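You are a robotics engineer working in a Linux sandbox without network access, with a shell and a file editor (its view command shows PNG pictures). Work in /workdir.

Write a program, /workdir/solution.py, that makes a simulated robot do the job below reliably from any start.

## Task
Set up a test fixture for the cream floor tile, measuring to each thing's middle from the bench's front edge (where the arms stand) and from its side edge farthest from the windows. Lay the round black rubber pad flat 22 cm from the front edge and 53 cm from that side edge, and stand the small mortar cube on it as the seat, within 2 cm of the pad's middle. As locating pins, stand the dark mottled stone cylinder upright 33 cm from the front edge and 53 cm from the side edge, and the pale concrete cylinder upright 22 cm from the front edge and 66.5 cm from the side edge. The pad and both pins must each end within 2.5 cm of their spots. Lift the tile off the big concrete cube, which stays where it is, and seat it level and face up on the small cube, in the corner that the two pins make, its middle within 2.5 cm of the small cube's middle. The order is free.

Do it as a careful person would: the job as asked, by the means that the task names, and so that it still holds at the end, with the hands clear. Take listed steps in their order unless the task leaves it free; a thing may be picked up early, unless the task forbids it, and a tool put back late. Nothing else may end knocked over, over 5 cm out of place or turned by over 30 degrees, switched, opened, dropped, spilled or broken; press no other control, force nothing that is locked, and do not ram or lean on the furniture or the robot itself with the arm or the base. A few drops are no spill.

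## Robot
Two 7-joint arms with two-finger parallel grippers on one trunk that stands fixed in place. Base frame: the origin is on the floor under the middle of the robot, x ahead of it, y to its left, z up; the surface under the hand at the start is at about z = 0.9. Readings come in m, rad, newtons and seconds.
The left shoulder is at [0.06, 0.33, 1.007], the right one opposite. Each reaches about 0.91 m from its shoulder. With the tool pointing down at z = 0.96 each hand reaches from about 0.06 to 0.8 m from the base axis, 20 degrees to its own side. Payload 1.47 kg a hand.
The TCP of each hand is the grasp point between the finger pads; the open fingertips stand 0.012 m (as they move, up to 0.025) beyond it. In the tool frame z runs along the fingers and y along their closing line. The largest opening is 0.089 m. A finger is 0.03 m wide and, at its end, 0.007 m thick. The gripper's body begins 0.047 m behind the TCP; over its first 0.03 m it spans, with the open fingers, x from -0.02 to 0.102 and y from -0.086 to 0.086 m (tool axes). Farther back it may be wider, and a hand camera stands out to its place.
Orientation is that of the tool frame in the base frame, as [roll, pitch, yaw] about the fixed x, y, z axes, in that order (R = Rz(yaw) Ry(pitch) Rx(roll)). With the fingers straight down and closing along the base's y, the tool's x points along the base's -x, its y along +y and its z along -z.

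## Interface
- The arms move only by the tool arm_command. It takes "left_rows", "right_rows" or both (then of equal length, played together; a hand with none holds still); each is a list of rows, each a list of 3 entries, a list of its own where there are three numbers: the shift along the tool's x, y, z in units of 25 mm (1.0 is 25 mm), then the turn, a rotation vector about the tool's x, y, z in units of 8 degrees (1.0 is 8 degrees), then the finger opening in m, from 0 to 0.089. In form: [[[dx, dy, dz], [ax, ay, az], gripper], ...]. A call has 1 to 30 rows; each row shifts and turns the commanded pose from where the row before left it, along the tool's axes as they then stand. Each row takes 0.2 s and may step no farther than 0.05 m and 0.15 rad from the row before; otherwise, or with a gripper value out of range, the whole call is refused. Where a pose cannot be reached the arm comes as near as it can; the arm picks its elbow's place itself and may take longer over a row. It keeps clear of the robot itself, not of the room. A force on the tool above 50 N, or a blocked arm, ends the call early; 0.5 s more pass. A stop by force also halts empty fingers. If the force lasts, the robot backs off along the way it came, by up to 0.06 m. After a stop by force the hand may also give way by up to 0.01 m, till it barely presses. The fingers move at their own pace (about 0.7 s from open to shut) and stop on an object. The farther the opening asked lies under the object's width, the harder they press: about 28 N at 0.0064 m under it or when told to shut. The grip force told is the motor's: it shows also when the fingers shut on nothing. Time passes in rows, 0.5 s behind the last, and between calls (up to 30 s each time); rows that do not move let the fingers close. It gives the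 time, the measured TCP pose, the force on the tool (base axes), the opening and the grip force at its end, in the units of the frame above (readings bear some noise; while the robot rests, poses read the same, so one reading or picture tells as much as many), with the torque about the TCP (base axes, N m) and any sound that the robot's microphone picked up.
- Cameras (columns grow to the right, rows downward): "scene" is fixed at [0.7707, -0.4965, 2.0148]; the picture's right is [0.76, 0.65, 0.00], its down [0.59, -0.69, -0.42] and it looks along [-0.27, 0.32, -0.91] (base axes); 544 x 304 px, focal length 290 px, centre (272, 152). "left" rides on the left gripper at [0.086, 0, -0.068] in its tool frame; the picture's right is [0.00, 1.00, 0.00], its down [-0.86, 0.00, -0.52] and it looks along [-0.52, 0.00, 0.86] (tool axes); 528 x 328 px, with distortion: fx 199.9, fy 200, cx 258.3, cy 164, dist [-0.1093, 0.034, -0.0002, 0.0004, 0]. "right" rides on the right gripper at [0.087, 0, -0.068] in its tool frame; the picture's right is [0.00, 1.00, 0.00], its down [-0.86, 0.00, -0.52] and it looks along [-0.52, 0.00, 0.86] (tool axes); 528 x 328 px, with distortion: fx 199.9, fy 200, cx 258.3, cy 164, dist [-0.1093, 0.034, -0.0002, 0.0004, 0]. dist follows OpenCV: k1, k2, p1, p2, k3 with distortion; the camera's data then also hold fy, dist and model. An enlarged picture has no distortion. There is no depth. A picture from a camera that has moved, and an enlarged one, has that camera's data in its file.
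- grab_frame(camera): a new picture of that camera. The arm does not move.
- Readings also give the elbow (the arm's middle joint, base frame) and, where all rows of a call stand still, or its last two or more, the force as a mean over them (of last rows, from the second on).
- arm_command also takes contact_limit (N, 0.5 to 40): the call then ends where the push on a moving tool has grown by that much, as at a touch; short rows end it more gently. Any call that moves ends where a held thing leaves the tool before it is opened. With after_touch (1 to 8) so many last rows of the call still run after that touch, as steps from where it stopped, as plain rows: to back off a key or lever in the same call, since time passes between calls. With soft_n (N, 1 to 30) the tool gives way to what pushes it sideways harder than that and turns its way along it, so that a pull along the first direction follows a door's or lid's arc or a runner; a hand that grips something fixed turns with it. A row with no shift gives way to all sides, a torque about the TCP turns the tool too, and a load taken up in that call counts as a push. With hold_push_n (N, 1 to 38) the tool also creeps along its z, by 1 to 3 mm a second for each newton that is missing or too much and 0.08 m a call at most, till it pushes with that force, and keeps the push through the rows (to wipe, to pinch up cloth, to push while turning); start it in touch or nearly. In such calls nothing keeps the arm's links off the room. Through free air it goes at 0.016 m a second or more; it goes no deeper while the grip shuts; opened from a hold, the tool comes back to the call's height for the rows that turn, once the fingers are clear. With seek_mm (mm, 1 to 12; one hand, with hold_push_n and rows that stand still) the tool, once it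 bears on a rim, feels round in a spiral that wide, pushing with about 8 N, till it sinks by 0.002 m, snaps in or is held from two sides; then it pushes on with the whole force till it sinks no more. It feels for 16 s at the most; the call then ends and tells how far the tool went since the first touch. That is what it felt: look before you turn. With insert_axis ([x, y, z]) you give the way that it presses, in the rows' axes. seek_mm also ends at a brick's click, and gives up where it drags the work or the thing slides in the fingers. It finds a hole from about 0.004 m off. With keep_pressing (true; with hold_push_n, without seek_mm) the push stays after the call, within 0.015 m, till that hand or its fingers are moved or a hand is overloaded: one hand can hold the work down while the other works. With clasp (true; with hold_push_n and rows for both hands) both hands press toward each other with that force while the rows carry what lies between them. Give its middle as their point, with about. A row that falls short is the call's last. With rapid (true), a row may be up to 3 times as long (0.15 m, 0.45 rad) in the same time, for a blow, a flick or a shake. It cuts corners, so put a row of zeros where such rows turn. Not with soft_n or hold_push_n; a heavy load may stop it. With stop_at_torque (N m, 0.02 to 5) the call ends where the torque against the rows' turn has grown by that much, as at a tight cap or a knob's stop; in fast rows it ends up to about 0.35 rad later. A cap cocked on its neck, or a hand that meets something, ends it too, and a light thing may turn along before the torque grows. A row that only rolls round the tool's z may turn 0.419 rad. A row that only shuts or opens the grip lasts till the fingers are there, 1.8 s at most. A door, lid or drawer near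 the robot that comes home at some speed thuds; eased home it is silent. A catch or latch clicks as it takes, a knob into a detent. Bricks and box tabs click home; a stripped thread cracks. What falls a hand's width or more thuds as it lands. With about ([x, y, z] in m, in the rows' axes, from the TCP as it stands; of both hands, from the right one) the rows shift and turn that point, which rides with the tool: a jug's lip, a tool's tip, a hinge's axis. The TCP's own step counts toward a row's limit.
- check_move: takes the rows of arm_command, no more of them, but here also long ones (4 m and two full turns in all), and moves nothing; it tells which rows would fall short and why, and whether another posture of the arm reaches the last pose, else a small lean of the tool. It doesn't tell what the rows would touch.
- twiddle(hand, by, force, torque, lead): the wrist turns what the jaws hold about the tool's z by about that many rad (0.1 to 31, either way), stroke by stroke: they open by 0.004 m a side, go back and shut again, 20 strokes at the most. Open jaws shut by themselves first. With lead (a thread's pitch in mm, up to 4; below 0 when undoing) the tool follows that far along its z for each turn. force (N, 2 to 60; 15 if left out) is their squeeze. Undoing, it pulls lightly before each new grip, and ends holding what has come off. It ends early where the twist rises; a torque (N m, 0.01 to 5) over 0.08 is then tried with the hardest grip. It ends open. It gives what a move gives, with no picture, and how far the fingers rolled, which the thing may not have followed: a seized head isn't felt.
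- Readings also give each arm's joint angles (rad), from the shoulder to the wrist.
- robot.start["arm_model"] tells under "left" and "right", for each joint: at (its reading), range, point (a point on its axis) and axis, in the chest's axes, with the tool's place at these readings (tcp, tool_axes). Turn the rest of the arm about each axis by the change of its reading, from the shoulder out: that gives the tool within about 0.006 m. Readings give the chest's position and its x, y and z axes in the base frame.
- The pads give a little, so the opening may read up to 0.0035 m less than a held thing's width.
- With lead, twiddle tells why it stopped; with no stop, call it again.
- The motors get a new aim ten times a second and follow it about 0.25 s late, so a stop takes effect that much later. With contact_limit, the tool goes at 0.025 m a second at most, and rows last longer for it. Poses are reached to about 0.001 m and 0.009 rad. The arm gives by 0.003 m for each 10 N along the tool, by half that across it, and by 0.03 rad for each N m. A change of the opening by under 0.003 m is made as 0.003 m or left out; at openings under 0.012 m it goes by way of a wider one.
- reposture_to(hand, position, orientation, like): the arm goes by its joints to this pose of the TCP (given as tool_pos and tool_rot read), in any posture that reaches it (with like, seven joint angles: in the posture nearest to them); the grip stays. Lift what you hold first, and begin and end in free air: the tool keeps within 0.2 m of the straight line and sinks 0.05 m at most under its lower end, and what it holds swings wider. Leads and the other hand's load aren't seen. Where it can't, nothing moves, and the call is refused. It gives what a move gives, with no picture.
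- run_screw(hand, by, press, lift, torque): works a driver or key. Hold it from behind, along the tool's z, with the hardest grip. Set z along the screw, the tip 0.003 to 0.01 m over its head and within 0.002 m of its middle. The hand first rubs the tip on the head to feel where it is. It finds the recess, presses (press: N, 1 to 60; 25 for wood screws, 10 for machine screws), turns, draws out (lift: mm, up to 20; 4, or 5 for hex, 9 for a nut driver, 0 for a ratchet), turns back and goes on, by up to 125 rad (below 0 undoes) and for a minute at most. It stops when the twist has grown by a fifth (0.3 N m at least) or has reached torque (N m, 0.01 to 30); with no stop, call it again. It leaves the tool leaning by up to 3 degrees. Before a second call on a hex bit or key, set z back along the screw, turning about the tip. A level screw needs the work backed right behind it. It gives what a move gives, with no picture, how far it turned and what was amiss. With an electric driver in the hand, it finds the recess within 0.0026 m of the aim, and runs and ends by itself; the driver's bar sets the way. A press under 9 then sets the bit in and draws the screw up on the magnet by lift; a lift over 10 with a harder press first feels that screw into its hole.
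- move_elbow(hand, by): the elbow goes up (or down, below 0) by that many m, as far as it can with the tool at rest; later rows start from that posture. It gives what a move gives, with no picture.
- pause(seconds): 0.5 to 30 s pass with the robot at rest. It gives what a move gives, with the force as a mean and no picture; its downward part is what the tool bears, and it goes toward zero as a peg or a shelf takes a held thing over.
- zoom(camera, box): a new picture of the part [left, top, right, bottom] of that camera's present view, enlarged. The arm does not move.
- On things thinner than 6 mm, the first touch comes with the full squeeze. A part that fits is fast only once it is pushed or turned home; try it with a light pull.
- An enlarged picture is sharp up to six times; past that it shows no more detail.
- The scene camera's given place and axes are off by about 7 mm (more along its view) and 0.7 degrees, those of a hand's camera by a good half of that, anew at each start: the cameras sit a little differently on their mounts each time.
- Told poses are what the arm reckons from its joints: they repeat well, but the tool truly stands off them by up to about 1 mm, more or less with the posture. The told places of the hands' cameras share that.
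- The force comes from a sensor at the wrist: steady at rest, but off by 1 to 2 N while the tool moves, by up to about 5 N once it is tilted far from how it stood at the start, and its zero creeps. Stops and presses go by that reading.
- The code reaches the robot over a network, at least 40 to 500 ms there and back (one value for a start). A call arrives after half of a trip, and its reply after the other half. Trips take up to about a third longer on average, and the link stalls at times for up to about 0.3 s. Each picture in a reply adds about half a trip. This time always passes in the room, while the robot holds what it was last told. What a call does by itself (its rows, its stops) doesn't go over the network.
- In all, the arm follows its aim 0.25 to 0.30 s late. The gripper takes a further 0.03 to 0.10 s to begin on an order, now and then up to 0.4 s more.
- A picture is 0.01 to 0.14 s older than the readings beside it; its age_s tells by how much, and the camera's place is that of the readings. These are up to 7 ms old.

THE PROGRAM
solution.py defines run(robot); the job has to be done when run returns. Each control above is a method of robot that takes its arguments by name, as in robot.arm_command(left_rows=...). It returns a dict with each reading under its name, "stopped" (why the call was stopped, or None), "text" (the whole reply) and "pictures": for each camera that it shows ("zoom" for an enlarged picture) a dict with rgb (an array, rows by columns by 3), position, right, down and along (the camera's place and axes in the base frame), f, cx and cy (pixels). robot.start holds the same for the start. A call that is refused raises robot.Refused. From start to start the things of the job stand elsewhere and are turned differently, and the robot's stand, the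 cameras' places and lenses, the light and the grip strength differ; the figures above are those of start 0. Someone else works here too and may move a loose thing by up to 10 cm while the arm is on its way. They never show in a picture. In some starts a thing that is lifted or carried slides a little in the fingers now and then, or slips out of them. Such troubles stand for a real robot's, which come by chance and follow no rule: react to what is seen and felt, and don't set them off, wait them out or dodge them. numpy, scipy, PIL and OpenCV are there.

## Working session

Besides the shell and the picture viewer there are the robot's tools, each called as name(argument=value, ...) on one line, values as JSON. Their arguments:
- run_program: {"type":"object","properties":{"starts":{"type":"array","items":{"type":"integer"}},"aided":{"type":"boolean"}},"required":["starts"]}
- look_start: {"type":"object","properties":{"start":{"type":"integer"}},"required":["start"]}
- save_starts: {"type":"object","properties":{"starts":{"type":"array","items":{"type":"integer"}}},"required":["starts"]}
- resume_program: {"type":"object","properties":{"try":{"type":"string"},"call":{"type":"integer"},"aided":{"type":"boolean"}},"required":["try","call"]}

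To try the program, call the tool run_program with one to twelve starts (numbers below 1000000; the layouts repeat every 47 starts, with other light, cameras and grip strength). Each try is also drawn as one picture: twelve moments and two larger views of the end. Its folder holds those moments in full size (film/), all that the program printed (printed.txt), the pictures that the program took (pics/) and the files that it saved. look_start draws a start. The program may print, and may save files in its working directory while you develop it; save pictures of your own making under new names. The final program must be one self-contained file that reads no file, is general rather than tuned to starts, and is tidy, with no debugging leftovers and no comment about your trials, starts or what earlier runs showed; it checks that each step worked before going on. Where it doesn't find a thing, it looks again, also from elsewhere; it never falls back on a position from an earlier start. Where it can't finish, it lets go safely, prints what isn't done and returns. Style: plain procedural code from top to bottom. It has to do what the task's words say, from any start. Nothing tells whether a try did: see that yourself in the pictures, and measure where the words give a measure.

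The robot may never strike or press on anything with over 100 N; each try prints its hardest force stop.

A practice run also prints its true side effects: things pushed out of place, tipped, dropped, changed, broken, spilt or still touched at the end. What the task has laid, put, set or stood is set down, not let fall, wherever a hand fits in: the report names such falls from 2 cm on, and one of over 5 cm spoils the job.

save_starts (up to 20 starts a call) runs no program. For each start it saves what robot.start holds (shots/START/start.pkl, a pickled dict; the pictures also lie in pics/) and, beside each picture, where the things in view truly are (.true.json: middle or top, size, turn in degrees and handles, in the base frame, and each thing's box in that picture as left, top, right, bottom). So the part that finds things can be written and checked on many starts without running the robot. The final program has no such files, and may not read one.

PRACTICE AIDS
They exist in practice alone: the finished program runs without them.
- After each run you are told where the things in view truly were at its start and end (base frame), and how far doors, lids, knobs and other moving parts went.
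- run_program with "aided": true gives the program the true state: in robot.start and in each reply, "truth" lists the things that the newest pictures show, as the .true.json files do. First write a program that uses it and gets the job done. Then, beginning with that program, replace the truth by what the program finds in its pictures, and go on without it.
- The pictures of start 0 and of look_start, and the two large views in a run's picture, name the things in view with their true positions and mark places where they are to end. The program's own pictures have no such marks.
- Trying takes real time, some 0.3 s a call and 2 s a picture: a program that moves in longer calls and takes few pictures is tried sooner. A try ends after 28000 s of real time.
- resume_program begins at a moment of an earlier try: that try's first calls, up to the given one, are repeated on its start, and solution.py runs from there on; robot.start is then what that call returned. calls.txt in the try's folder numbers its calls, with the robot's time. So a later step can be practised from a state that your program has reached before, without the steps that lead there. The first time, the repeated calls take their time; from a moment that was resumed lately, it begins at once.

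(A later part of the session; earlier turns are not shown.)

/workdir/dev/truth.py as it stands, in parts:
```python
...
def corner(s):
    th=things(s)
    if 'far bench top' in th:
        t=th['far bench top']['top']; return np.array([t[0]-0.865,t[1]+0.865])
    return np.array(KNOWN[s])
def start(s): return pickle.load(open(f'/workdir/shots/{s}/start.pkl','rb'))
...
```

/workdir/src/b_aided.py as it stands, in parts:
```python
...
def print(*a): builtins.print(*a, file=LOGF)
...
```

```bash
cd /workdir && cat src/b_aided.py src/c_act.py; nproc; free -g
```

```text
import pickle, builtins
LOGF = open("log.txt", "w", buffering=1)
def print(*a): builtins.print(*a, file=LOGF)
np.set_printoptions(precision=4, suppress=True, linewidth=200)
NAMES = {"capping pad": "pad", "mortar cube": "cube", "rock core": "stone pin", "drilled concrete core": "concrete pin", "floor tile": "tile", "concrete cube": "block"}
LOG = []
def truth():
    return {NAMES[t["name"]]: t for t in now.get("truth", []) if t["name"] in NAMES}
def tpose(t):
    return np.array(t["centre"]), turn(np.radians(t["yaw"])) @ Rotation.from_euler("y", t["tilt"], degrees=True).as_matrix()
def DBG(hand, goal):
    p, r = tool(hand)
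    e = "" if goal is None else "err %s %.1f" % ((1000 * (p - goal[0])).round(), np.degrees(Rotation.from_matrix(r @ goal[1].T).magnitude()))
    odd = [l for l in now["text"].split("\n") if "reach" in l or "sound" in l or "heard" in l]
    print("   t%.1f" % now["t"], hand, p, e, "F", now[hand + "_wrist_force"], "o", now[hand + "_opening"], now[hand + "_grasp_force"], (now["stopped"] or "")[:90], odd or "")
    for n, t in truth().items():
        if n in LAST and n != CUR[0] and np.linalg.norm(np.array(t["centre"]) - LAST[n]) > 0.004: print("   MOVED", n, LAST[n], t["centre"], t["tilt"])
        LAST[n] = np.array(t["centre"])
LAST = {}; CUR = [None]
def TRUE(name):
    t = truth().get(name)
    print("      true", name, t and (t["centre"], t["yaw"], t["tilt"]))
def INIT(robot):
    top = [t for t in now["truth"] if t["name"] == "far bench top"]
    if top: c = top[0]["top"]; c = [c[0] - 0.865, c[1] + 0.865]
    else:
        b = truth()["tile"]["centre"]; c = [np.round((truth()["pad"]["centre"][0] - 0.095 - 0.27) / 0.05) * 0.05 + 0.27, np.round((b[1] + 0.87 - 0.38) / 0.05) * 0.05 + 0.38]
    bench.update(corner=np.r_[c, BENCH_Z], heading=0.0)
    for n, t in truth().items(): things[n] = tpose(t)
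    if "block" not in things: things["block"] = things["tile"][0] - 0.057 * UP, things["tile"][1]
def project0(c, X):
    d = X - c["position"]; return np.array([c["cx"] + c["f"] * (d @ c["right"]) / (d @ c["along"]), c["cy"] + c["f"] * (d @ c["down"]) / (d @ c["along"])]), d @ c["along"]
def keep(r, name, camera):
    LOG.append(dict(now, name=name, camera=camera, bench=dict(bench), known=dict(things)))
    pickle.dump(LOG, open("log.pkl", "wb"))
def look(robot, hand, name, full=False):
    if hand == "scene" and not full:
        c = robot.start["pictures"]["scene"]; uv, d = project0(c, things[name][0] + np.random.uniform(-0.03, 0.03, 3) * [1, 1, 0]); h = 0.17 * c["f"] / d
        box = [max(uv[0] - h * 1.79, 0), max(uv[1] - h, 0), min(uv[0] + h * 1.79, 544), min(uv[1] + h, 304)]
        r = note(robot.zoom(camera="scene", box=[int(v) for v in box]))
    else:
        r = note(robot.grab_frame(camera=hand))
    for n, t in truth().items(): things[n] = tpose(t)
    keep(r, name, hand)
    TRUE(name)
    return name in truth()
def search(robot, name):
    return look(robot, "scene", name, True)
def survey(robot):
    search(robot, "pad")
    for n in ("cube", "concrete pin", "tile"): look(robot, "scene", n)
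    move(robot, "left", [(np.array([0.47, bench["corner"][1] - 0.2, 1.17]), downward(0.0, 0.35))], OPEN)
    look(robot, "left", "pad")
    park(robot, "left")
    move(robot, "right", [(np.r_[things["tile"][0][:2] + [-0.03, 0.03], 1.2], downward(0.0, 0.55))], OPEN)
    look(robot, "right", "tile")
    park(robot, "right")


# ---------------------------------------------------------------- planning

def plan_way(hand, start, end, name, load, lift=0.018, heights=(0.0, 0.03, 0.06, 0.09, 0.12)):
    """Poses that take the load from start to just above end: low, short and well clear of the other things."""
    line = end[0] - start[0]
    across = np.cross(UP, line) / max(apart(start[0], end[0]), 1e-6)
    twist = Rotation.from_matrix(end[1] @ start[1].T).as_rotvec()
    best = None
    for extra in heights:
        first, last = raised(start, lift + extra), raised(end, lift + extra)
        for part in (0.25, 0.5, 0.75):
            for offset in (0, 0.03, -0.03, 0.06, -0.06, 0.1, -0.1, 0.15, -0.15):
                middle = start[0] + part * line + offset * across
                middle[2] = max(first[0][2], last[0][2])
                way = [first, (middle, Rotation.from_rotvec(part * twist).as_matrix() @ start[1]), last]
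                path = in_between([raised(start, lift)] + way + [raised(end, lift)], 0.015)
                gaps = clearances(hand, path, 0.0 if name == "pad" else 2 * HALF[name].min(), (name,), load)
                edge = bench_distances(middle).min() - HALF[name][0]
                if gaps.min() < 0.002 or edge < 0.01 or spare_reach(hand, path).min() < 0:
                    continue
                cost = 0.015 * len(path) + 2 * extra + 300 * (np.maximum(0.025 - gaps, 0) ** 2).sum()
                if best is None or cost < best[0]:
                    best = cost, way
    if best is None:
        raise Trouble("no free way for the " + name)
    return best[1]


def grip_pose(name, centre, yaw, lean):
    """The hand's pose on an upright pin or on the cube, or with shut fingers on the pad."""
    rotation = downward(yaw, lean)
    if name == "pad":
        return centre + (HALF["pad"][2] + 0.015 * np.sin(lean)) * UP - 0.025 * rotation[:, 2] + 0.015 * np.cos(lean) * np.sign(lean) * (turn(yaw)[:, 0]) * 0.5, rotation
    if name == "cube":
        return centre + 0.009 * UP, rotation
    far = np.clip((lean - 0.75) / 0.25, 0, 1)
    return centre + (0.027 + 0.013 * far) * UP - 0.008 * far * turn(yaw)[:, 0], rotation


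def grip_costs(hand, name, centre, lean, yaws, opening):
    """How awkward the grip is at each yaw; infinite where it is out of reach or the hand would touch something."""
    paths = []
    for yaw in yaws:
        grip = grip_pose(name, centre, yaw, lean)
        paths += [raised(grip, 0.02)] + [backed(grip, distance) for distance in (0, 0.03, 0.06, 0.09, 0.12)]
    reach = spare_reach(hand, paths).reshape(len(yaws), -1).min(1)
    twist = np.abs(wrap(yaws - yaw_of(centre - shoulder(hand))))
    costs = np.where((reach > 0.001) & (twist < 1.9 - 0.8 * lean), 0.1 * twist + 20 * np.maximum(0.025 - reach, 0), np.inf)
    if np.isfinite(costs).any():
        gaps = clearances(hand, paths, opening, (name, "pad") if name == "cube" else (name,)).reshape(len(yaws), -1).min(1)
        costs += np.where(gaps > 0.003, 40 * np.maximum(0.025 - gaps, 0), np.inf)
    return costs


def plan_grips(name, goal, hands=HANDS):
    """The hand, its pose on the thing and its pose at the goal; None where no one grip serves both places."""
    centre, rotation = things[name]
    take_yaws = put_yaws = np.radians(np.arange(-120, 121, 10))
    if name == "cube":
        take_yaws = wrap(yaw_of(rotation[:, 0]) + np.arange(4) * np.pi / 2)
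    best = None
    for hand in hands:
        for lean in np.radians(np.arange(0, 66, 5)):
            take = grip_costs(hand, name, centre, lean, take_yaws, 0.0 if name == "pad" else OPEN)
            if np.isinf(take.min()) or (best and take.min() + lean > best[0]):
                continue
            put = grip_costs(hand, name, goal, lean, put_yaws, 0.0 if name == "pad" else 0.072)
            costs = take[:, None] + put + (1.0 if name == "pad" else 0.02) * np.abs(take_yaws[:, None] - put_yaws)
            cost = costs.min() + lean + 0.5 * (apart(centre, shoulder(hand)) + apart(goal, shoulder(hand)))
            if np.isfinite(cost) and (best is None or cost < best[0]):
                i, j = np.unravel_index(costs.argmin(), costs.shape)
                best = cost, hand, grip_pose(name, centre, take_yaws[i], lean), grip_pose(name, goal, put_yaws[j], lean)
    return best and best[1:]


def free_spot(name):
    """A place near the arms where the thing can stand for a while, away from the things and their spots."""
    taken = [pose[0] for other, pose in things.items() if other != name] + [on_bench(*spot) for spot in SPOTS.values()]
    spots = [on_bench(u, v, HALF[name][2]) for u in np.arange(0.06, 0.45, 0.03) for v in np.arange(0.1, 1.0, 0.03)]
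    spots = [spot for spot in spots if min(apart(spot, shoulder(hand)) for hand in HANDS) < 0.76]
    costs = [apart(spot, things[name][0]) + 2 * min(apart(spot, shoulder(hand)) for hand in HANDS)
             + 20 * max(0.17 - min(apart(spot, other) for other in taken), 0) for spot in spots]
    for index in np.argsort(costs)[:30]:
        if plan_grips(name, spots[index]):
            return spots[index]
    raise Trouble("no free place for the " + name)


# ---------------------------------------------------------------- the steps

def approach(robot, name, goal):
    """Brings a hand up to the thing in two stages, and starts over if the thing is not where the plan has it."""
    hands = HANDS
    for _ in range(5):
        plan = plan_grips(name, goal, hands) or plan_grips(name, goal)
        if plan is None:
            return None
        hand, take, put = plan
        hands = (hand,)
        travel(robot, hand, backed(take, 0.12))
        for distance in (0.12, 0.06):
            planned = things[name][0]
            if distance < 0.12:
                move(robot, hand, [backed(take, 0.12), backed(take, distance)], OPEN, step=0.02)
            seen = look(robot, hand, name)
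            shift = things[name][0] - planned
            if not seen or np.linalg.norm(shift) > distance / 6:
                break
            take = take[0] + shift, take[1]
        else:
            return hand, take, put
        move(robot, hand, [backed(take, 0.12)], OPEN)
        if not look(robot, hand, name):
            search(robot, name)
    raise Trouble("could not get a steady view of the " + name)


def carry(robot, hand, name, take, put, unloaded):
    """Lifts what the fingers hold, takes it along a free way and checks that it is still there."""
    centre, rotation = things[name]
    load = (centre + surface_points(name) @ rotation.T - take[0]) @ take[1]
    way = plan_way(hand, take, put, name, load)
    width = now[hand + "_opening"]
    move(robot, hand, way[:1], 0.0, step=0.008)
    weight = (unloaded - resting_force(robot, hand))[2]
    print("weight", name, round(weight, 1), now[hand + "_opening"], now[hand + "_grasp_force"])
    TRUE(name)
    if now[hand + "_opening"] < width - 0.006 or weight < 1.2:
        return False
    stopped = move(robot, hand, way[1:], 0.0, step=0.018)
    print("carried", name, (unloaded - now[hand + "_wrist_force"])[2], now[hand + "_opening"], now[hand + "_grasp_force"], stopped)
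    TRUE(name)
    return not stopped and now[hand + "_opening"] > width - 0.006


def move_upright(robot, name, goal):
    """Takes a pin or the cube from above and stands it with its middle at the goal."""
    plan = approach(robot, name, goal)
    if plan is None:
        goal = free_spot(name)
        plan = approach(robot, name, goal)
    if plan is None:
        raise Trouble("no grip on the " + name)
    hand, take, put = plan
    print("plan", name, hand, take[0], put[0], "lean", np.degrees(np.arccos(-take[1][2, 2])).round(), np.degrees([yaw_of(take[1][:, 0]), yaw_of(put[1][:, 0])]).round())
    move(robot, hand, [backed(take, 0.06)], OPEN)
    CUR[0] = name
    touched = move(robot, hand, [take], OPEN, step=0.005, contact_limit=5)
    unloaded = resting_force(robot, hand)
    held = False
    if not touched:
        set_fingers(robot, hand, 0.0)
        held = abs(now[hand + "_opening"] - 2 * HALF[name][0]) < 0.005 and carry(robot, hand, name, take, put, unloaded)
    if held:
        move(robot, hand, [raised(put, 0.016)], 0.0, step=0.005, contact_limit=4)
        if not now["stopped"]:
            move(robot, hand, [raised(put, -0.008)], 0.0, step=0.002, contact_limit=4)
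        TRUE(name)
        things[name] = goal, things[name][1]
    set_fingers(robot, hand, 0.072 if held else OPEN)
    move(robot, hand, [backed(tool(hand), 0.12)], 0.072 if held else OPEN, step=0.02)
    if not look(robot, hand, name):
        search(robot, name)


def slide_pad(robot, goal):
    """The pad is wider than the jaws: the shut fingers press on its middle and draw it along the bench."""
    plan = approach(robot, "pad", goal)
    if plan is None:
        raise Trouble("the pad is out of reach")
    hand, take, put = plan
    CUR[0] = "pad"
    print("plan pad", hand, take[0], put[0], "lean", np.degrees(np.arccos(-take[1][2, 2])).round(), np.degrees([yaw_of(take[1][:, 0]), yaw_of(put[1][:, 0])]).round())
    load = (things["pad"][0] + surface_points("pad") - take[0]) @ take[1]
    way = plan_way(hand, take, put, "pad", load, lift=0.0, heights=(0.0,))
    set_fingers(robot, hand, 0.0)
    move(robot, hand, [raised(take, 0.012)], 0.0, step=0.02)
    if move(robot, hand, [raised(take, -0.006)], 0.0, step=0.002, contact_limit=5):
        note(robot.arm_command(**{hand + "_rows": [[[0, 0, 0], [0, 0, 0], 0.0]] * 3}, hold_push_n=18))
        for position, rotation in way[1:]:
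            move(robot, hand, [(np.r_[position[:2], tool(hand)[0][2]], rotation)], 0.0, step=0.018, hold_push_n=18)
            TRUE("pad")
        things["pad"] = goal, things["pad"][1]
    move(robot, hand, [raised(tool(hand), 0.02)], 0.0, step=0.01)
    move(robot, hand, [backed(tool(hand), 0.1)], 0.0)
    set_fingers(robot, hand, OPEN)
    if not look(robot, hand, "pad"):
        search(robot, "pad")


def edge_grip(centre, heading, slant=0.22, depth=0.08):
    """The left hand's pose on the tile's left edge: level fingers, aimed at its middle, the camera toward the robot."""
    along = turn(heading + slant) @ [0, -1, 0]
    return centre - depth * along, np.column_stack([np.cross(-UP, along), -UP, along])


def seat_tile(robot):
    hand = "left"
    park(robot, "right")
    heading = bench["heading"] + wrap(yaw_of(things["tile"][1][:, 1]) - bench["heading"], np.pi)
    take = edge_grip(things["tile"][0], heading, depth=0.083)
    goal = things["cube"][0] + (HALF["cube"][2] + HALF["tile"][2]) * UP
    put = edge_grip(goal, bench["heading"], depth=0.083)
    front = backed(take, 0.07)
    print("tile clear", clearances(hand, [front, take, put, backed(put, 0.07)], 0.036, ("tile", "block")))
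    rise(robot, hand, BENCH_Z + 0.24)
    reposture(robot, hand, raised(backed(front, 0.03), 0.14), [0.7, 0.6, 0.1, 1.6, 2.3, 0.8, 2.0])
    look(robot, hand, "tile")
    move(robot, hand, [front], 0.036)
    look(robot, hand, "tile")
    look(robot, "scene", "tile")
    touched = move(robot, hand, [take], 0.036, step=0.005, contact_limit=5)
    unloaded = resting_force(robot, hand)
    set_fingers(robot, hand, 0.0)
    CUR[0] = "tile"
    held = carry(robot, hand, "tile", take, put, unloaded)
    if held:
        resting_force(robot, hand, 1.5)
        look(robot, "scene", "tile")
        move(robot, hand, [raised(put, 0.018)], 0.0, step=0.005)
        move(robot, hand, [raised(put, -0.008)], 0.0, step=0.002, contact_limit=6)
        for _ in range(6):
            borne = (unloaded - resting_force(robot, hand, 1.0))[2]
            print("borne", borne)
            TRUE("tile")
            if borne < 1.0:
                break
            move(robot, hand, [raised(tool(hand), -0.002)], 0.0)
    set_fingers(robot, hand, 0.032)
    resting_force(robot, hand, 1.0)
    move(robot, hand, [backed(tool(hand), 0.07)], 0.032, step=0.008)
    look(robot, hand, "tile")
    park(robot, hand)
    look(robot, "scene", "tile")


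def run(robot):
    try:
        job(robot)
    except (Trouble, robot.Refused) as e:
        builtins.print("TROUBLE", e)


def job(robot):
    note(robot.start)
    INIT(robot)
    for hand in HANDS:
        park(robot, hand)
    survey(robot)
    for name in ("stone pin", "pad", "cube", "tile", "concrete pin"):
        for _ in range(4):
            if name == "cube":
                goal = things["pad"][0] + (HALF["pad"][2] + HALF["cube"][2]) * UP
            elif name == "tile":
                goal = things["cube"][0] + (HALF["cube"][2] + HALF["tile"][2]) * UP
            else:
                goal = on_bench(*SPOTS[name], HALF[name][2])
            error = np.linalg.norm(things[name][0] - goal)
            print("== %s error %.4f" % (name, error))
            CUR[0] = None
            if error < 0.008 or abs(things[name][1][2, 2]) < 0.9:
                break
            if name == "pad":
                slide_pad(robot, goal)
            elif name == "tile":
                if things["tile"][0][2] > 0.96:
                    seat_tile(robot)
            else:
                move_upright(robot, name, goal)
    travel(robot, "right", (things["tile"][0] + [-0.06, -0.04, 0.19], downward(0.5, 0.55)))
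    look(robot, "right", "tile")
    for hand in HANDS:
        park(robot, hand)
    search(robot, "pad")
    look(robot, "scene", "tile")
2
               total        used        free      shared  buff/cache   available
Mem:               3           0           3           0           0           3
Swap:              0           0           0
```

```bash
cd /workdir && cat dev/truth.py dev/grid.py && ls shots/0 shots/0/pics && ls runs/009_start0 && ls runs/009_start0/pics | head -50 && python3 -c "
import pickle
L=pickle.load(open('runs/009_start0/log.pkl','rb'))
for i,e in enumerate(L): print(i,e['name'],e['camera'],list(e['pictures']),round(e['t'],1))
print(L[0].keys()); print(L[4]['pictures']['left'].keys()); print({k:v for k,v in L[4]['pictures']['left'].items() if k!='rgb'}); print(L[0]['truth'][:3])
"
```

```text
import json,pickle,numpy as np
def things(s):
    th={}
    for c in ['scene','left','right']:
        for t in json.load(open(f'/workdir/shots/{s}/pics/000_{c}.true.json'))['things']:
            th.setdefault(t['name'],t)
    return th
KNOWN={6:(0.47,0.53),11:(0.42,0.53),14:(0.42,0.53),16:(0.37,0.38),22:(0.27,0.38),23:(0.37,0.48)}
def corner(s):
    th=things(s)
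    if 'far bench top' in th:
        t=th['far bench top']['top']; return np.array([t[0]-0.865,t[1]+0.865])
    return np.array(KNOWN[s])
def start(s): return pickle.load(open(f'/workdir/shots/{s}/start.pkl','rb'))
if __name__=='__main__':
    for s in range(34):
        th=things(s); c=corner(s)
        r=lambda n:'(%.3f %.3f)'%(th[n]['centre'][0]-c[0],c[1]-th[n]['centre'][1])
        p=np.array(th['drilled concrete core']['centre'][:2])
        print(s,np.round(c,2),'pad',r('capping pad'),'cube',r('mortar cube'),'rock',r('rock core'),'conc',r('drilled concrete core'),'tile',r('floor tile'),'reach %.3f %.3f'%(np.hypot(*(p-[.06,.33])),np.hypot(*(p-[.06,-.33]))))
import sys,cv2,numpy as np,os
out=sys.argv[1]; cols=int(sys.argv[2]); fs=sys.argv[3:]
ims=[]
for f in fs:
    a=cv2.imread(f); im=np.zeros((330,546,3),np.uint8)
    if a.shape[1]>546 or a.shape[0]>330:
        k=min(546/a.shape[1],330/a.shape[0]); a=cv2.resize(a,None,fx=k,fy=k,interpolation=cv2.INTER_AREA)
    im[:a.shape[0],:a.shape[1]]=a[:330,:546]
    cv2.putText(im,'/'.join(f.split('/')[-3::2]),(4,14),0,0.45,(0,255,255),1); ims.append(im)
while len(ims)%cols: ims.append(np.zeros_like(ims[0]))
cv2.imwrite(out,np.vstack([np.hstack(ims[i:i+cols]) for i in range(0,len(ims),cols)]))
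shots/0:
pics
start.pkl

shots/0/pics:
000_left.json
000_left.png
000_left.true.json
000_right.json
000_right.png
000_right.true.json
000_scene.json
000_scene.png
000_scene.true.json
calls.txt
film
film.png
log.pkl
log.txt
pics
printed.txt
solution.py
000_left.json
000_left.png
000_right.json
000_right.png
000_scene.json
000_scene.png
004_scene.json
004_scene.png
005_zoom.json
005_zoom.png
006_zoom.json
006_zoom.png
007_zoom.json
007_zoom.png
009_left.json
009_left.png
013_right.json
013_right.png
017_right.json
017_right.png
019_right.json
019_right.png
034_right.json
034_right.png
037_right.json
037_right.png
039_right.json
039_right.png
052_right.json
052_right.png
055_right.json
055_right.png
057_right.json
057_right.png
072_right.json
072_right.png
080_left.json
080_left.png
082_left.json
082_left.png
083_zoom.json
083_zoom.png
094_zoom.json
094_zoom.png
105_left.json
105_left.png
110_zoom.json
110_zoom.png
112_right.json
112_right.png
0 pad scene ['scene'] 6.7
1 cube scene ['zoom'] 6.7
2 concrete pin scene ['zoom'] 6.7
3 tile scene ['zoom'] 6.7
4 pad left ['left'] 11.3
5 tile right ['right'] 16.2
6 stone pin right ['right'] 23.4
7 stone pin right ['right'] 25.3
8 stone pin right ['right'] 44.6
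9 pad right ['right'] 49.2
10 pad right ['right'] 51.0
11 pad right ['right'] 68.2
12 cube right ['right'] 71.5
13 cube right ['right'] 73.4
14 cube right ['right'] 94.4
15 tile left ['left'] 106.0
16 tile left ['left'] 108.0
17 tile scene ['zoom'] 108.0
18 tile scene ['zoom'] 125.9
19 tile left ['left'] 143.3
20 tile scene ['zoom'] 150.9
21 concrete pin right ['right'] 157.0
22 concrete pin right ['right'] 158.9
23 concrete pin right ['right'] 184.9
24 tile right ['right'] 187.7
25 pad scene ['scene'] 192.1
26 tile scene ['zoom'] 192.1
dict_keys(['stopped', 'text', 't', 'left_tool_pos', 'left_tool_rot', 'left_wrist_force', 'left_torque', 'left_opening', 'left_grasp_force', 'left_joint angles', 'left_elbow', 'right_tool_pos', 'right_tool_rot', 'right_wrist_force', 'right_torque', 'right_opening', 'right_grasp_force', 'right_joint angles', 'right_elbow', 'chest position', 'chest axes', 'truth', 'pictures', 'arm_model', 'taken', 'name', 'camera', 'bench', 'known'])
dict_keys(['position', 'right', 'down', 'along', 'f', 'cx', 'cy', 'fy', 'dist', 'model', 'age_s', 'rgb'])
{'position': array([0.5276, 0.179 , 1.2632]), 'right': array([-0.0022, -1.    ,  0.001 ]), 'down': array([-0.9803,  0.0022,  0.1977]), 'along': array([-1.977e-01, -5.000e-04, -9.803e-01]), 'f': 199.9, 'cx': 258.3, 'cy': 164.0, 'fy': 200.0, 'dist': array([-0.1093,  0.034 , -0.0002,  0.0004,  0.    ]), 'model': 'radial', 'age_s': 0.128}
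[{'name': 'capping pad', 'centre': [0.384, 0.15, 0.906], 'size': [0.104, 0.104, 0.013], 'yaw': -90.0, 'tilt': 0, 'foot_top_z': [0.9, 0.913]}, {'name': 'far bench top', 'top': [1.135, -0.485, 0.9], 'size': [1.67, 1.67], 'yaw': -90.0}, {'name': 'mortar cube', 'centre': [0.493, 0.082, 0.925], 'size': [0.05, 0.05, 0.05], 'yaw': -27.0, 'tilt': 0, 'foot_top_z': [0.9, 0.95]}]
```

View /workdir/start0/pics/000_scene.png

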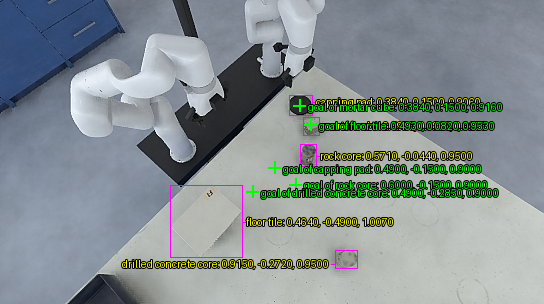

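```bash
cd /workdir && python3 dev/grid.py /tmp/g1.png 3 $(ls runs/009_start0/pics/*.png | sed -n 4,15p) && python3 dev/grid.py /tmp/g2.png 3 $(ls runs/009_start0/pics/*.png | sed -n 16,30p)
```

```text
(no output)
```

View /tmp/g1.png

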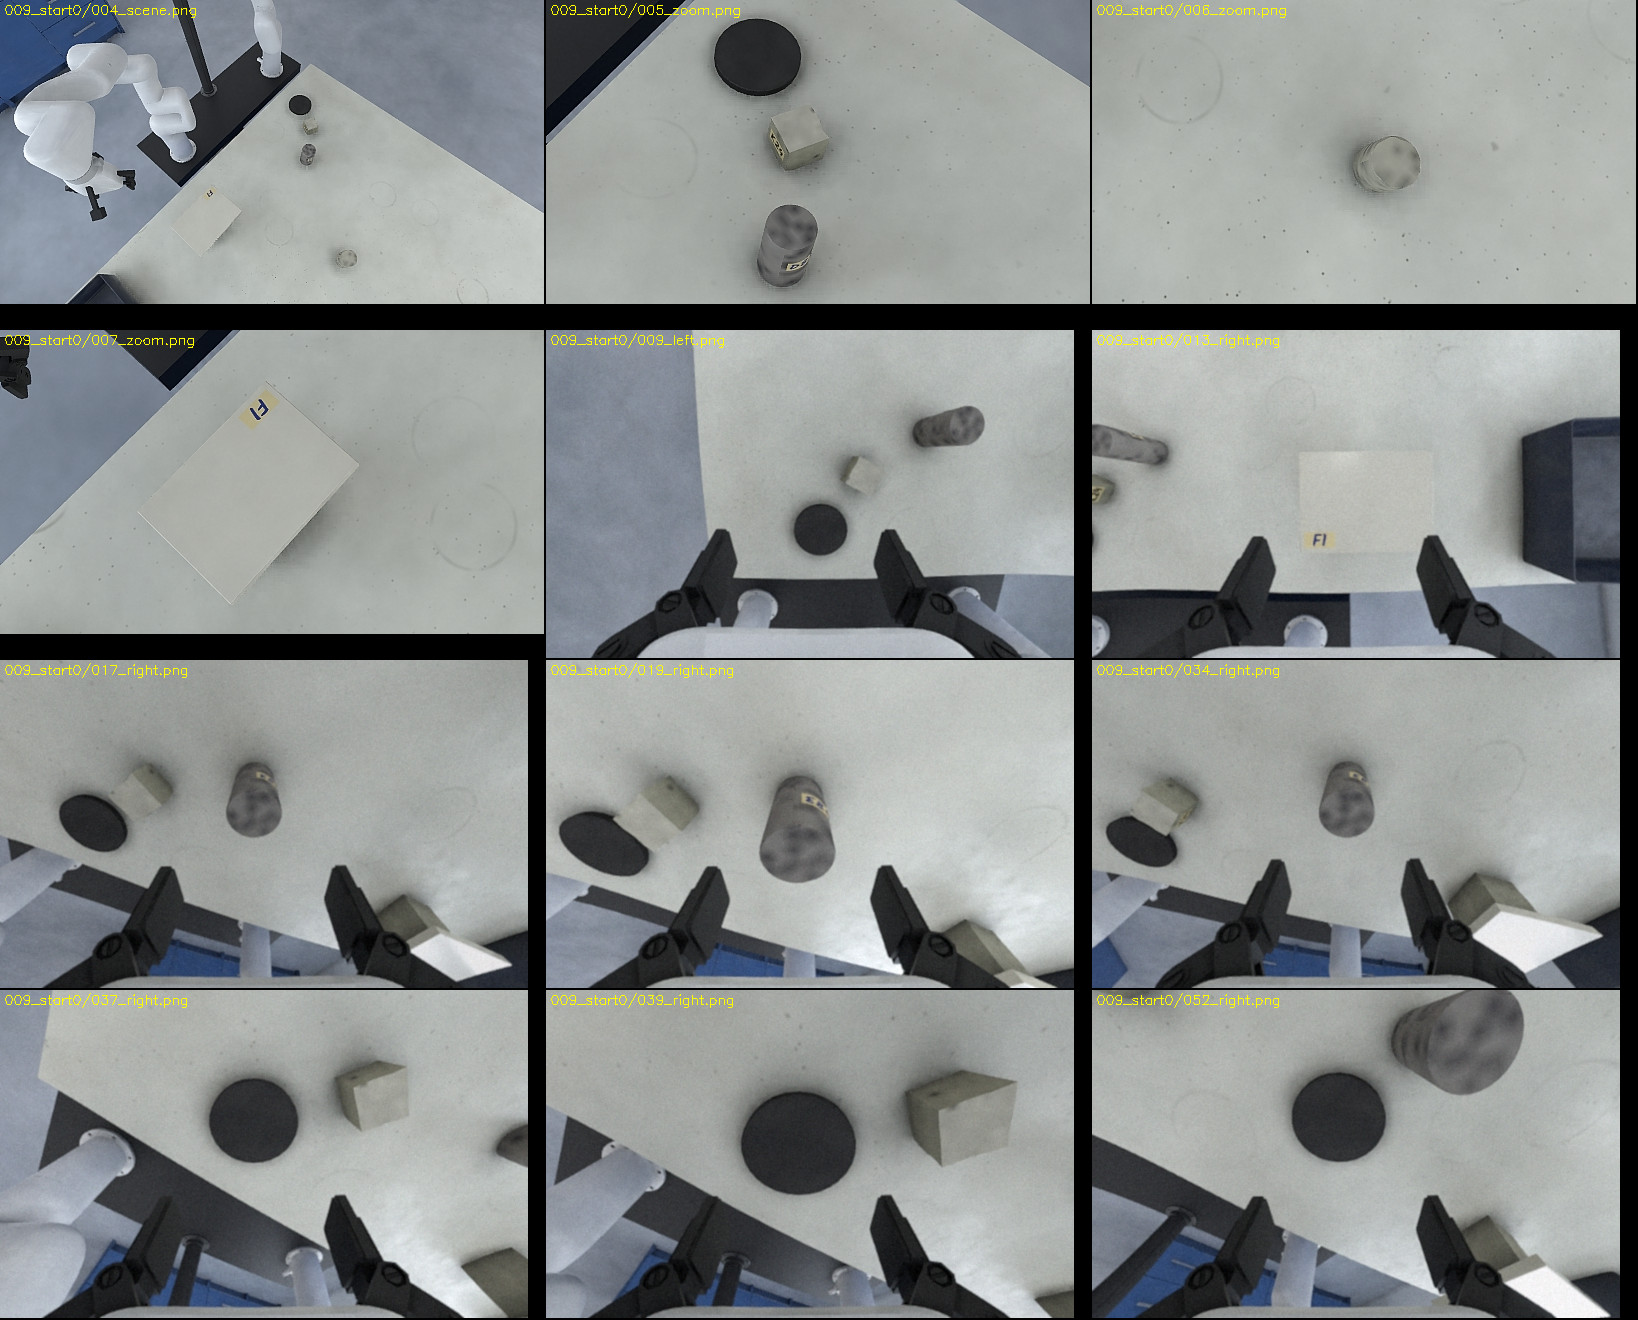

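View /tmp/g2.png

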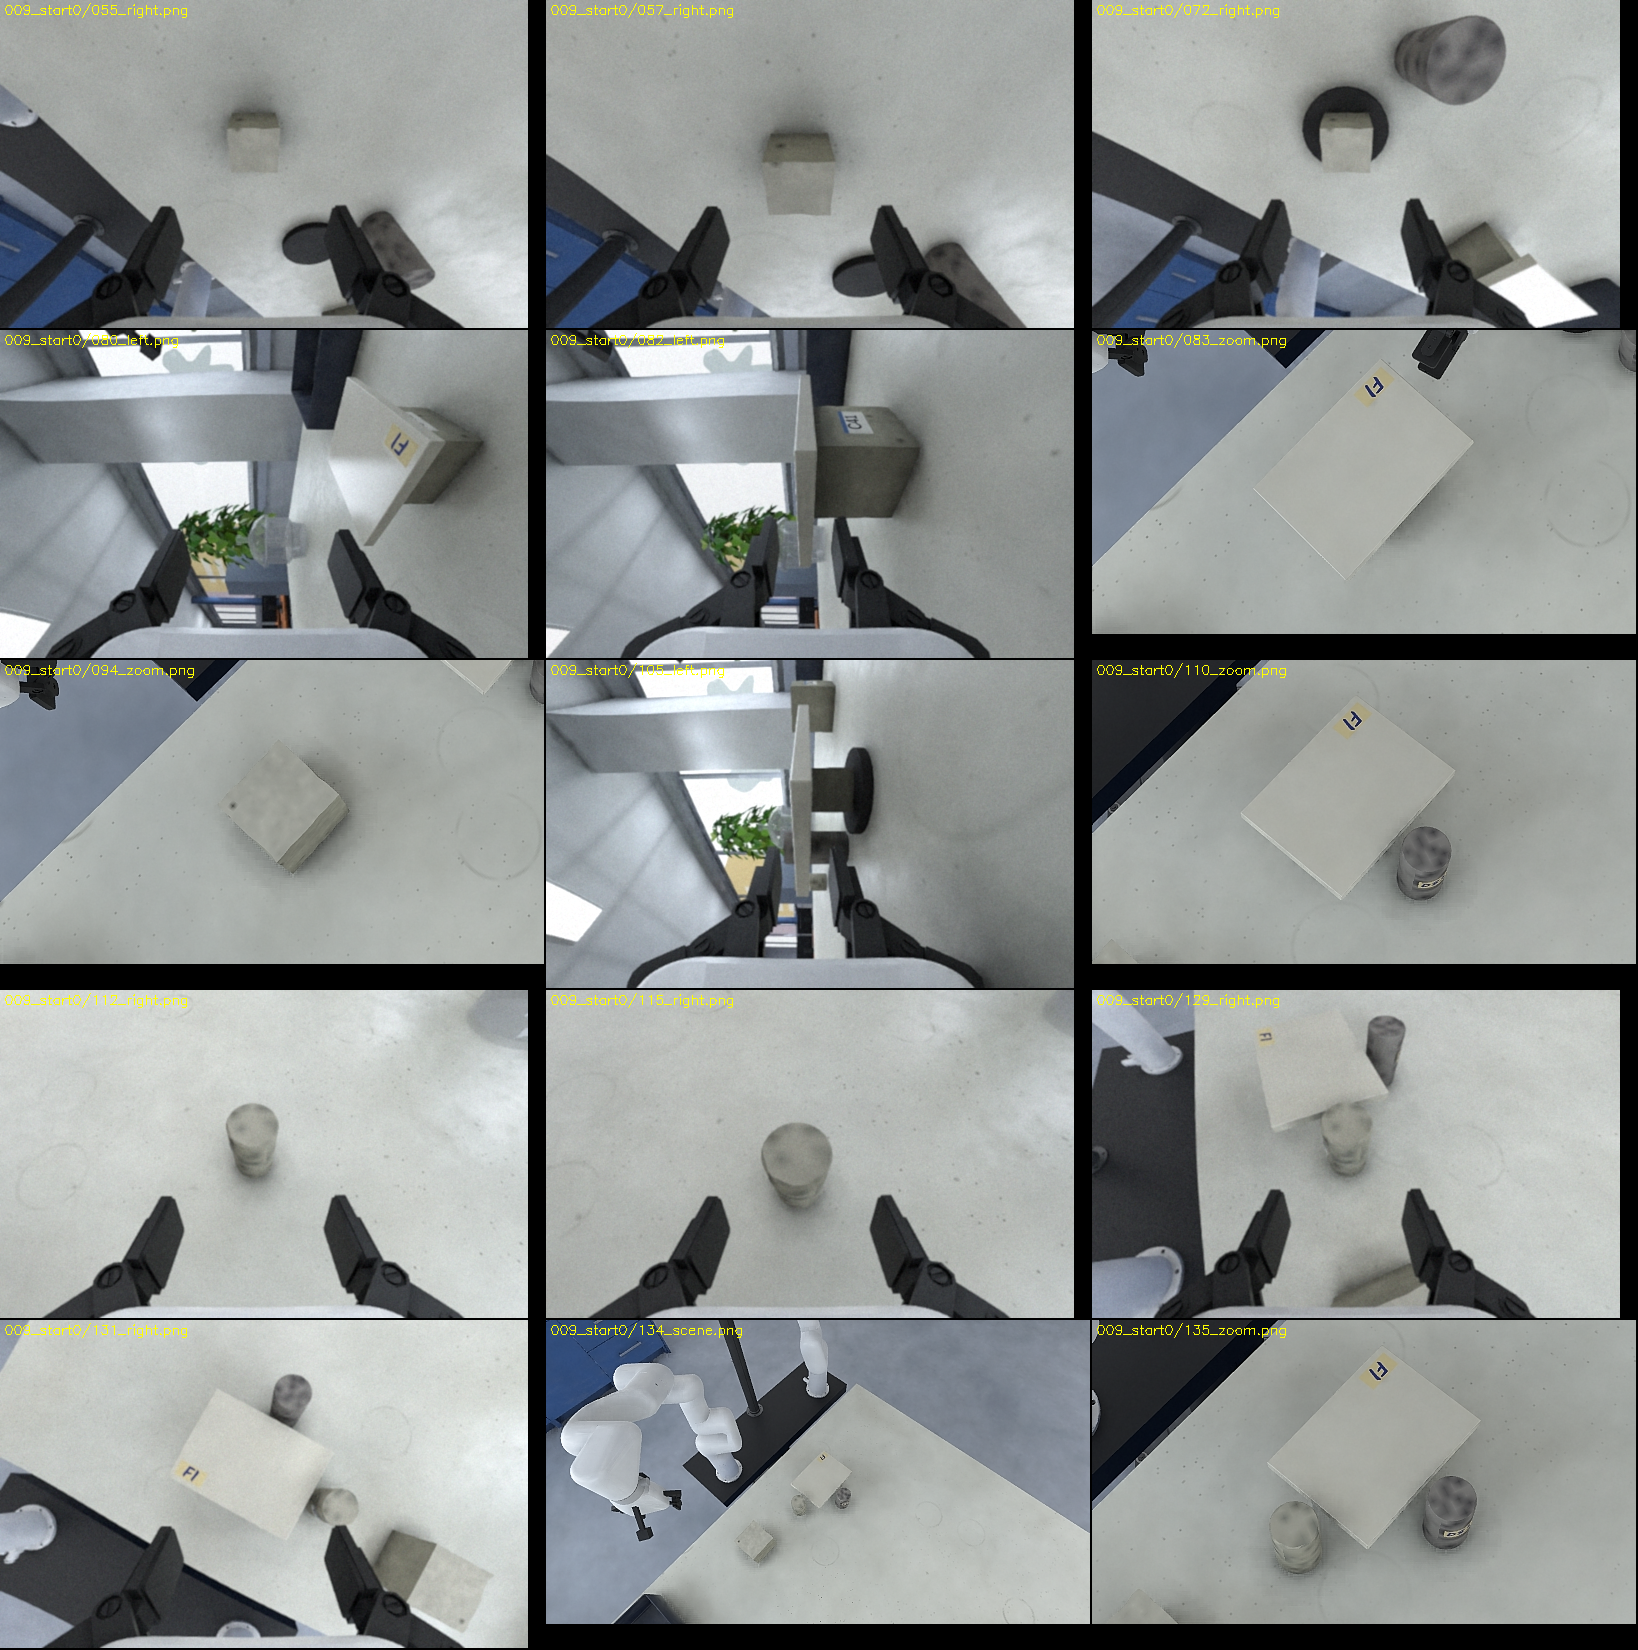

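```bash
cd /workdir && cat > dev/data.py <<'EOF'
import pickle,glob,json,numpy as np,sys
from scipy.spatial.transform import Rotation
sys.path.insert(0,'/workdir/dev')
import truth as T
NAMES = {"capping pad": "pad", "mortar cube": "cube", "rock core": "stone pin", "drilled concrete core": "concrete pin", "floor tile": "tile", "concrete cube": "block"}
def tpose(t):
    return np.array(t["centre"],float), Rotation.from_euler("z",t["yaw"],degrees=True).as_matrix() @ Rotation.from_euler("y", t["tilt"], degrees=True).as_matrix()
def records(pattern='runs/009_*'):
    for d in sorted(glob.glob('/workdir/'+pattern)):
        try: L=pickle.load(open(d+'/log.pkl','rb'))
        except Exception: continue
        s=int(d.split('start')[-1])
        for i,e in enumerate(L):
            e['id']='%s#%d'%(d.split('/')[-1],i); e['start']=s
            e['true']={NAMES[t['name']]:tpose(t) for t in e.get('truth',[]) if t['name'] in NAMES}
            e['picture']=list(e['pictures'].values())[0]; e['kind']=list(e['pictures'])[0]
            if s%47<34: e['corner']=T.corner(s%47)
            yield e
if __name__=='__main__':
    for s in range(34):
        p=T.start(s)['pictures']['scene']; c=T.corner(s)
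        print(s,c.round(2),(p['position']-np.r_[c,0.9]).round(2),p['along'].round(2),round(p['f']), 'dist' in p)
    for e in records():
        if e['name']=='tile' and e['left_grasp_force']>5: print(e['id'],e['left_torque'],e['left_wrist_force'],np.array(e['known']['tile'][0])-e['left_tool_pos'], e['left_opening'])
EOF
python3 dev/data.py; sed -n 1,60p runs/009_start0/calls.txt | cut -c1-200 | head -12; cat runs/009_start0/pics/005_zoom.json
```

```text
0 [0.27 0.38] [ 0.5  -0.88  1.11] [-0.27  0.32 -0.91] 290 False
1 [0.37 0.48] [ 0.51 -0.68  1.04] [-0.34  0.13 -0.93] 337 False
2 [0.27 0.38] [ 0.41 -0.79  1.11] [-0.21  0.29 -0.93] 282 False
3 [0.47 0.53] [ 0.23 -0.54  1.06] [-0.15 -0.02 -0.99] 412 False
4 [0.32 0.53] [ 0.17 -0.43  1.13] [ 0.   -0.12 -0.99] 317 False
5 [0.42 0.53] [ 0.16 -0.35  1.03] [-0.03 -0.2  -0.98] 323 False
6 [0.47 0.53] [ 0.24 -0.45  1.05] [-0.11 -0.07 -0.99] 336 False
7 [0.37 0.58] [ 0.34 -0.4   1.05] [-0.22 -0.13 -0.97] 418 False
8 [0.42 0.53] [ 0.08 -0.73  1.05] [-0.03  0.23 -0.97] 222 False
9 [0.27 0.38] [ 0.22 -0.81  1.17] [ 0.01  0.22 -0.98] 305 False
10 [0.32 0.53] [ 0.54 -0.58  1.05] [-0.34  0.   -0.94] 328 False
11 [0.42 0.53] [ 0.3  -0.6   1.06] [-0.19  0.04 -0.98] 362 False
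12 [0.37 0.48] [ 0.24 -0.79  1.11] [-0.02  0.22 -0.98] 287 False
13 [0.42 0.53] [ 0.21 -0.75  1.1 ] [-0.01  0.19 -0.98] 283 False
14 [0.42 0.53] [-0.03 -0.59  1.05] [ 0.22  0.04 -0.98] 418 False
15 [0.37 0.58] [ 0.3  -0.81  1.01] [-0.16  0.27 -0.95] 265 False
16 [0.37 0.38] [ 0.24 -0.66  1.09] [-0.06  0.11 -0.99] 299 False
17 [0.42 0.48] [ 0.33 -0.83  1.03] [-0.19  0.27 -0.94] 271 False
18 [0.42 0.48] [ 0.3  -0.56  1.07] [-0.15  0.   -0.99] 381 False
19 [0.42 0.53] [ 0.25 -0.54  1.06] [-0.13 -0.03 -0.99] 418 False
20 [0.42 0.48] [ 0.23 -0.28  1.01] [-0.19 -0.23 -0.96] 396 False
21 [0.42 0.53] [ 0.26 -0.56  1.07] [-0.09 -0.   -1.  ] 401 False
22 [0.27 0.38] [ 0.5  -0.25  1.1 ] [-0.29 -0.24 -0.93] 418 False
23 [0.37 0.48] [ 0.6  -0.54  1.41] [-0.3  -0.02 -0.95] 418 False
24 [0.42 0.53] [-0.01 -0.89  1.01] [ 0.17  0.35 -0.92] 322 False
25 [0.47 0.53] [ 0.42 -0.26  1.15] [-0.36 -0.18 -0.91] 397 False
26 [0.32 0.73] [ 0.4  -0.81  1.05] [-0.23  0.25 -0.94] 333 False
27 [0.37 0.58] [ 0.21 -0.64  1.07] [-0.01  0.07 -1.  ] 273 False
28 [0.42 0.48] [ 0.22 -0.61  1.03] [-0.08  0.07 -0.99] 322 False
29 [0.47 0.58] [ 0.3  -0.26  1.01] [-0.24 -0.24 -0.94] 360 False
30 [0.37 0.58] [ 0.12 -0.46  1.1 ] [ 0.06 -0.1  -0.99] 282 False
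31 [0.37 0.58] [ 0.23 -0.3   1.06] [-0.09 -0.24 -0.97] 368 False
32 [0.37 0.58] [ 0.09 -0.8   1.08] [ 0.09  0.26 -0.96] 301 False
33 [0.37 0.53] [ 0.26 -0.54  1.12] [-0.   -0.05 -1.  ] 288 False
009_start0#18 [0.73, 0.09, 0.19] [-1.0, -2.5, -8.4] [ 0.0184 -0.0817 -0.0008] 0.014
009_start13#24 [0.79, 0.15, -0.12] [0.6, -0.4, -8.5] [ 0.0158 -0.0808  0.0006] 0.0139
009_start14#24 [0.75, 0.15, 0.05] [-0.3, 0.3, -8.5] [ 0.0183 -0.0806 -0.0002] 0.014
009_start22#30 [0.94, 0.18, 0.0] [0.4, -1.8, -7.3] [ 0.0167 -0.081  -0.0006] 0.014
009_start25#27 [0.91, 0.26, -0.16] [0.9, 0.0, -7.5] [ 0.0185 -0.0818 -0.0002] 0.014
009_start26#27 [0.67, 0.18, -0.13] [0.6, 0.0, -9.1] [ 0.0182 -0.0808 -0.0003] 0.0139
009_start29#21 [0.71, 0.14, -0.03] [0.2, -0.4, -8.9] [ 0.0189 -0.0809 -0.0008] 0.0141
009_start32#24 [0.68, 0.08, -0.02] [-0.2, 1.0, -9.2] [ 0.0177 -0.0805  0.0003] 0.0141
009_start4#18 [0.72, 0.22, -0.08] [0.7, -0.2, -8.6] [ 0.0182 -0.0805 -0.0006] 0.0139
009_start5#24 [0.65, 0.29, 0.11] [-0.8, -1.0, -8.8] [ 0.0187 -0.0824 -0.0002] 0.0141
009_start6#24 [0.8, 0.18, 0.07] [-0.4, 0.8, -8.3] [ 0.0177 -0.0812 -0.0015] 0.0139
1 3.4 s reposture_to
2 6.7 s reposture_to
3 6.8 s grab_frame
4 7.1 s zoom
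5 7.4 s zoom
6 7.7 s zoom
7 11.3 s arm_command
8 11.4 s grab_frame
9 14.1 s reposture_to
10 16.2 s arm_command
11 16.4 s grab_frame
12 18.2 s reposture_to
{"position": [0.7707, -0.4965, 2.0148], "right": [0.7611, 0.6487, 0.0], "down": [0.588, -0.6899, -0.4222], "along": [-0.2739, 0.3213, -0.9065], "f": 1102.5, "cx": 104.8, "cy": 235.6, "age_s": 0.121}
```

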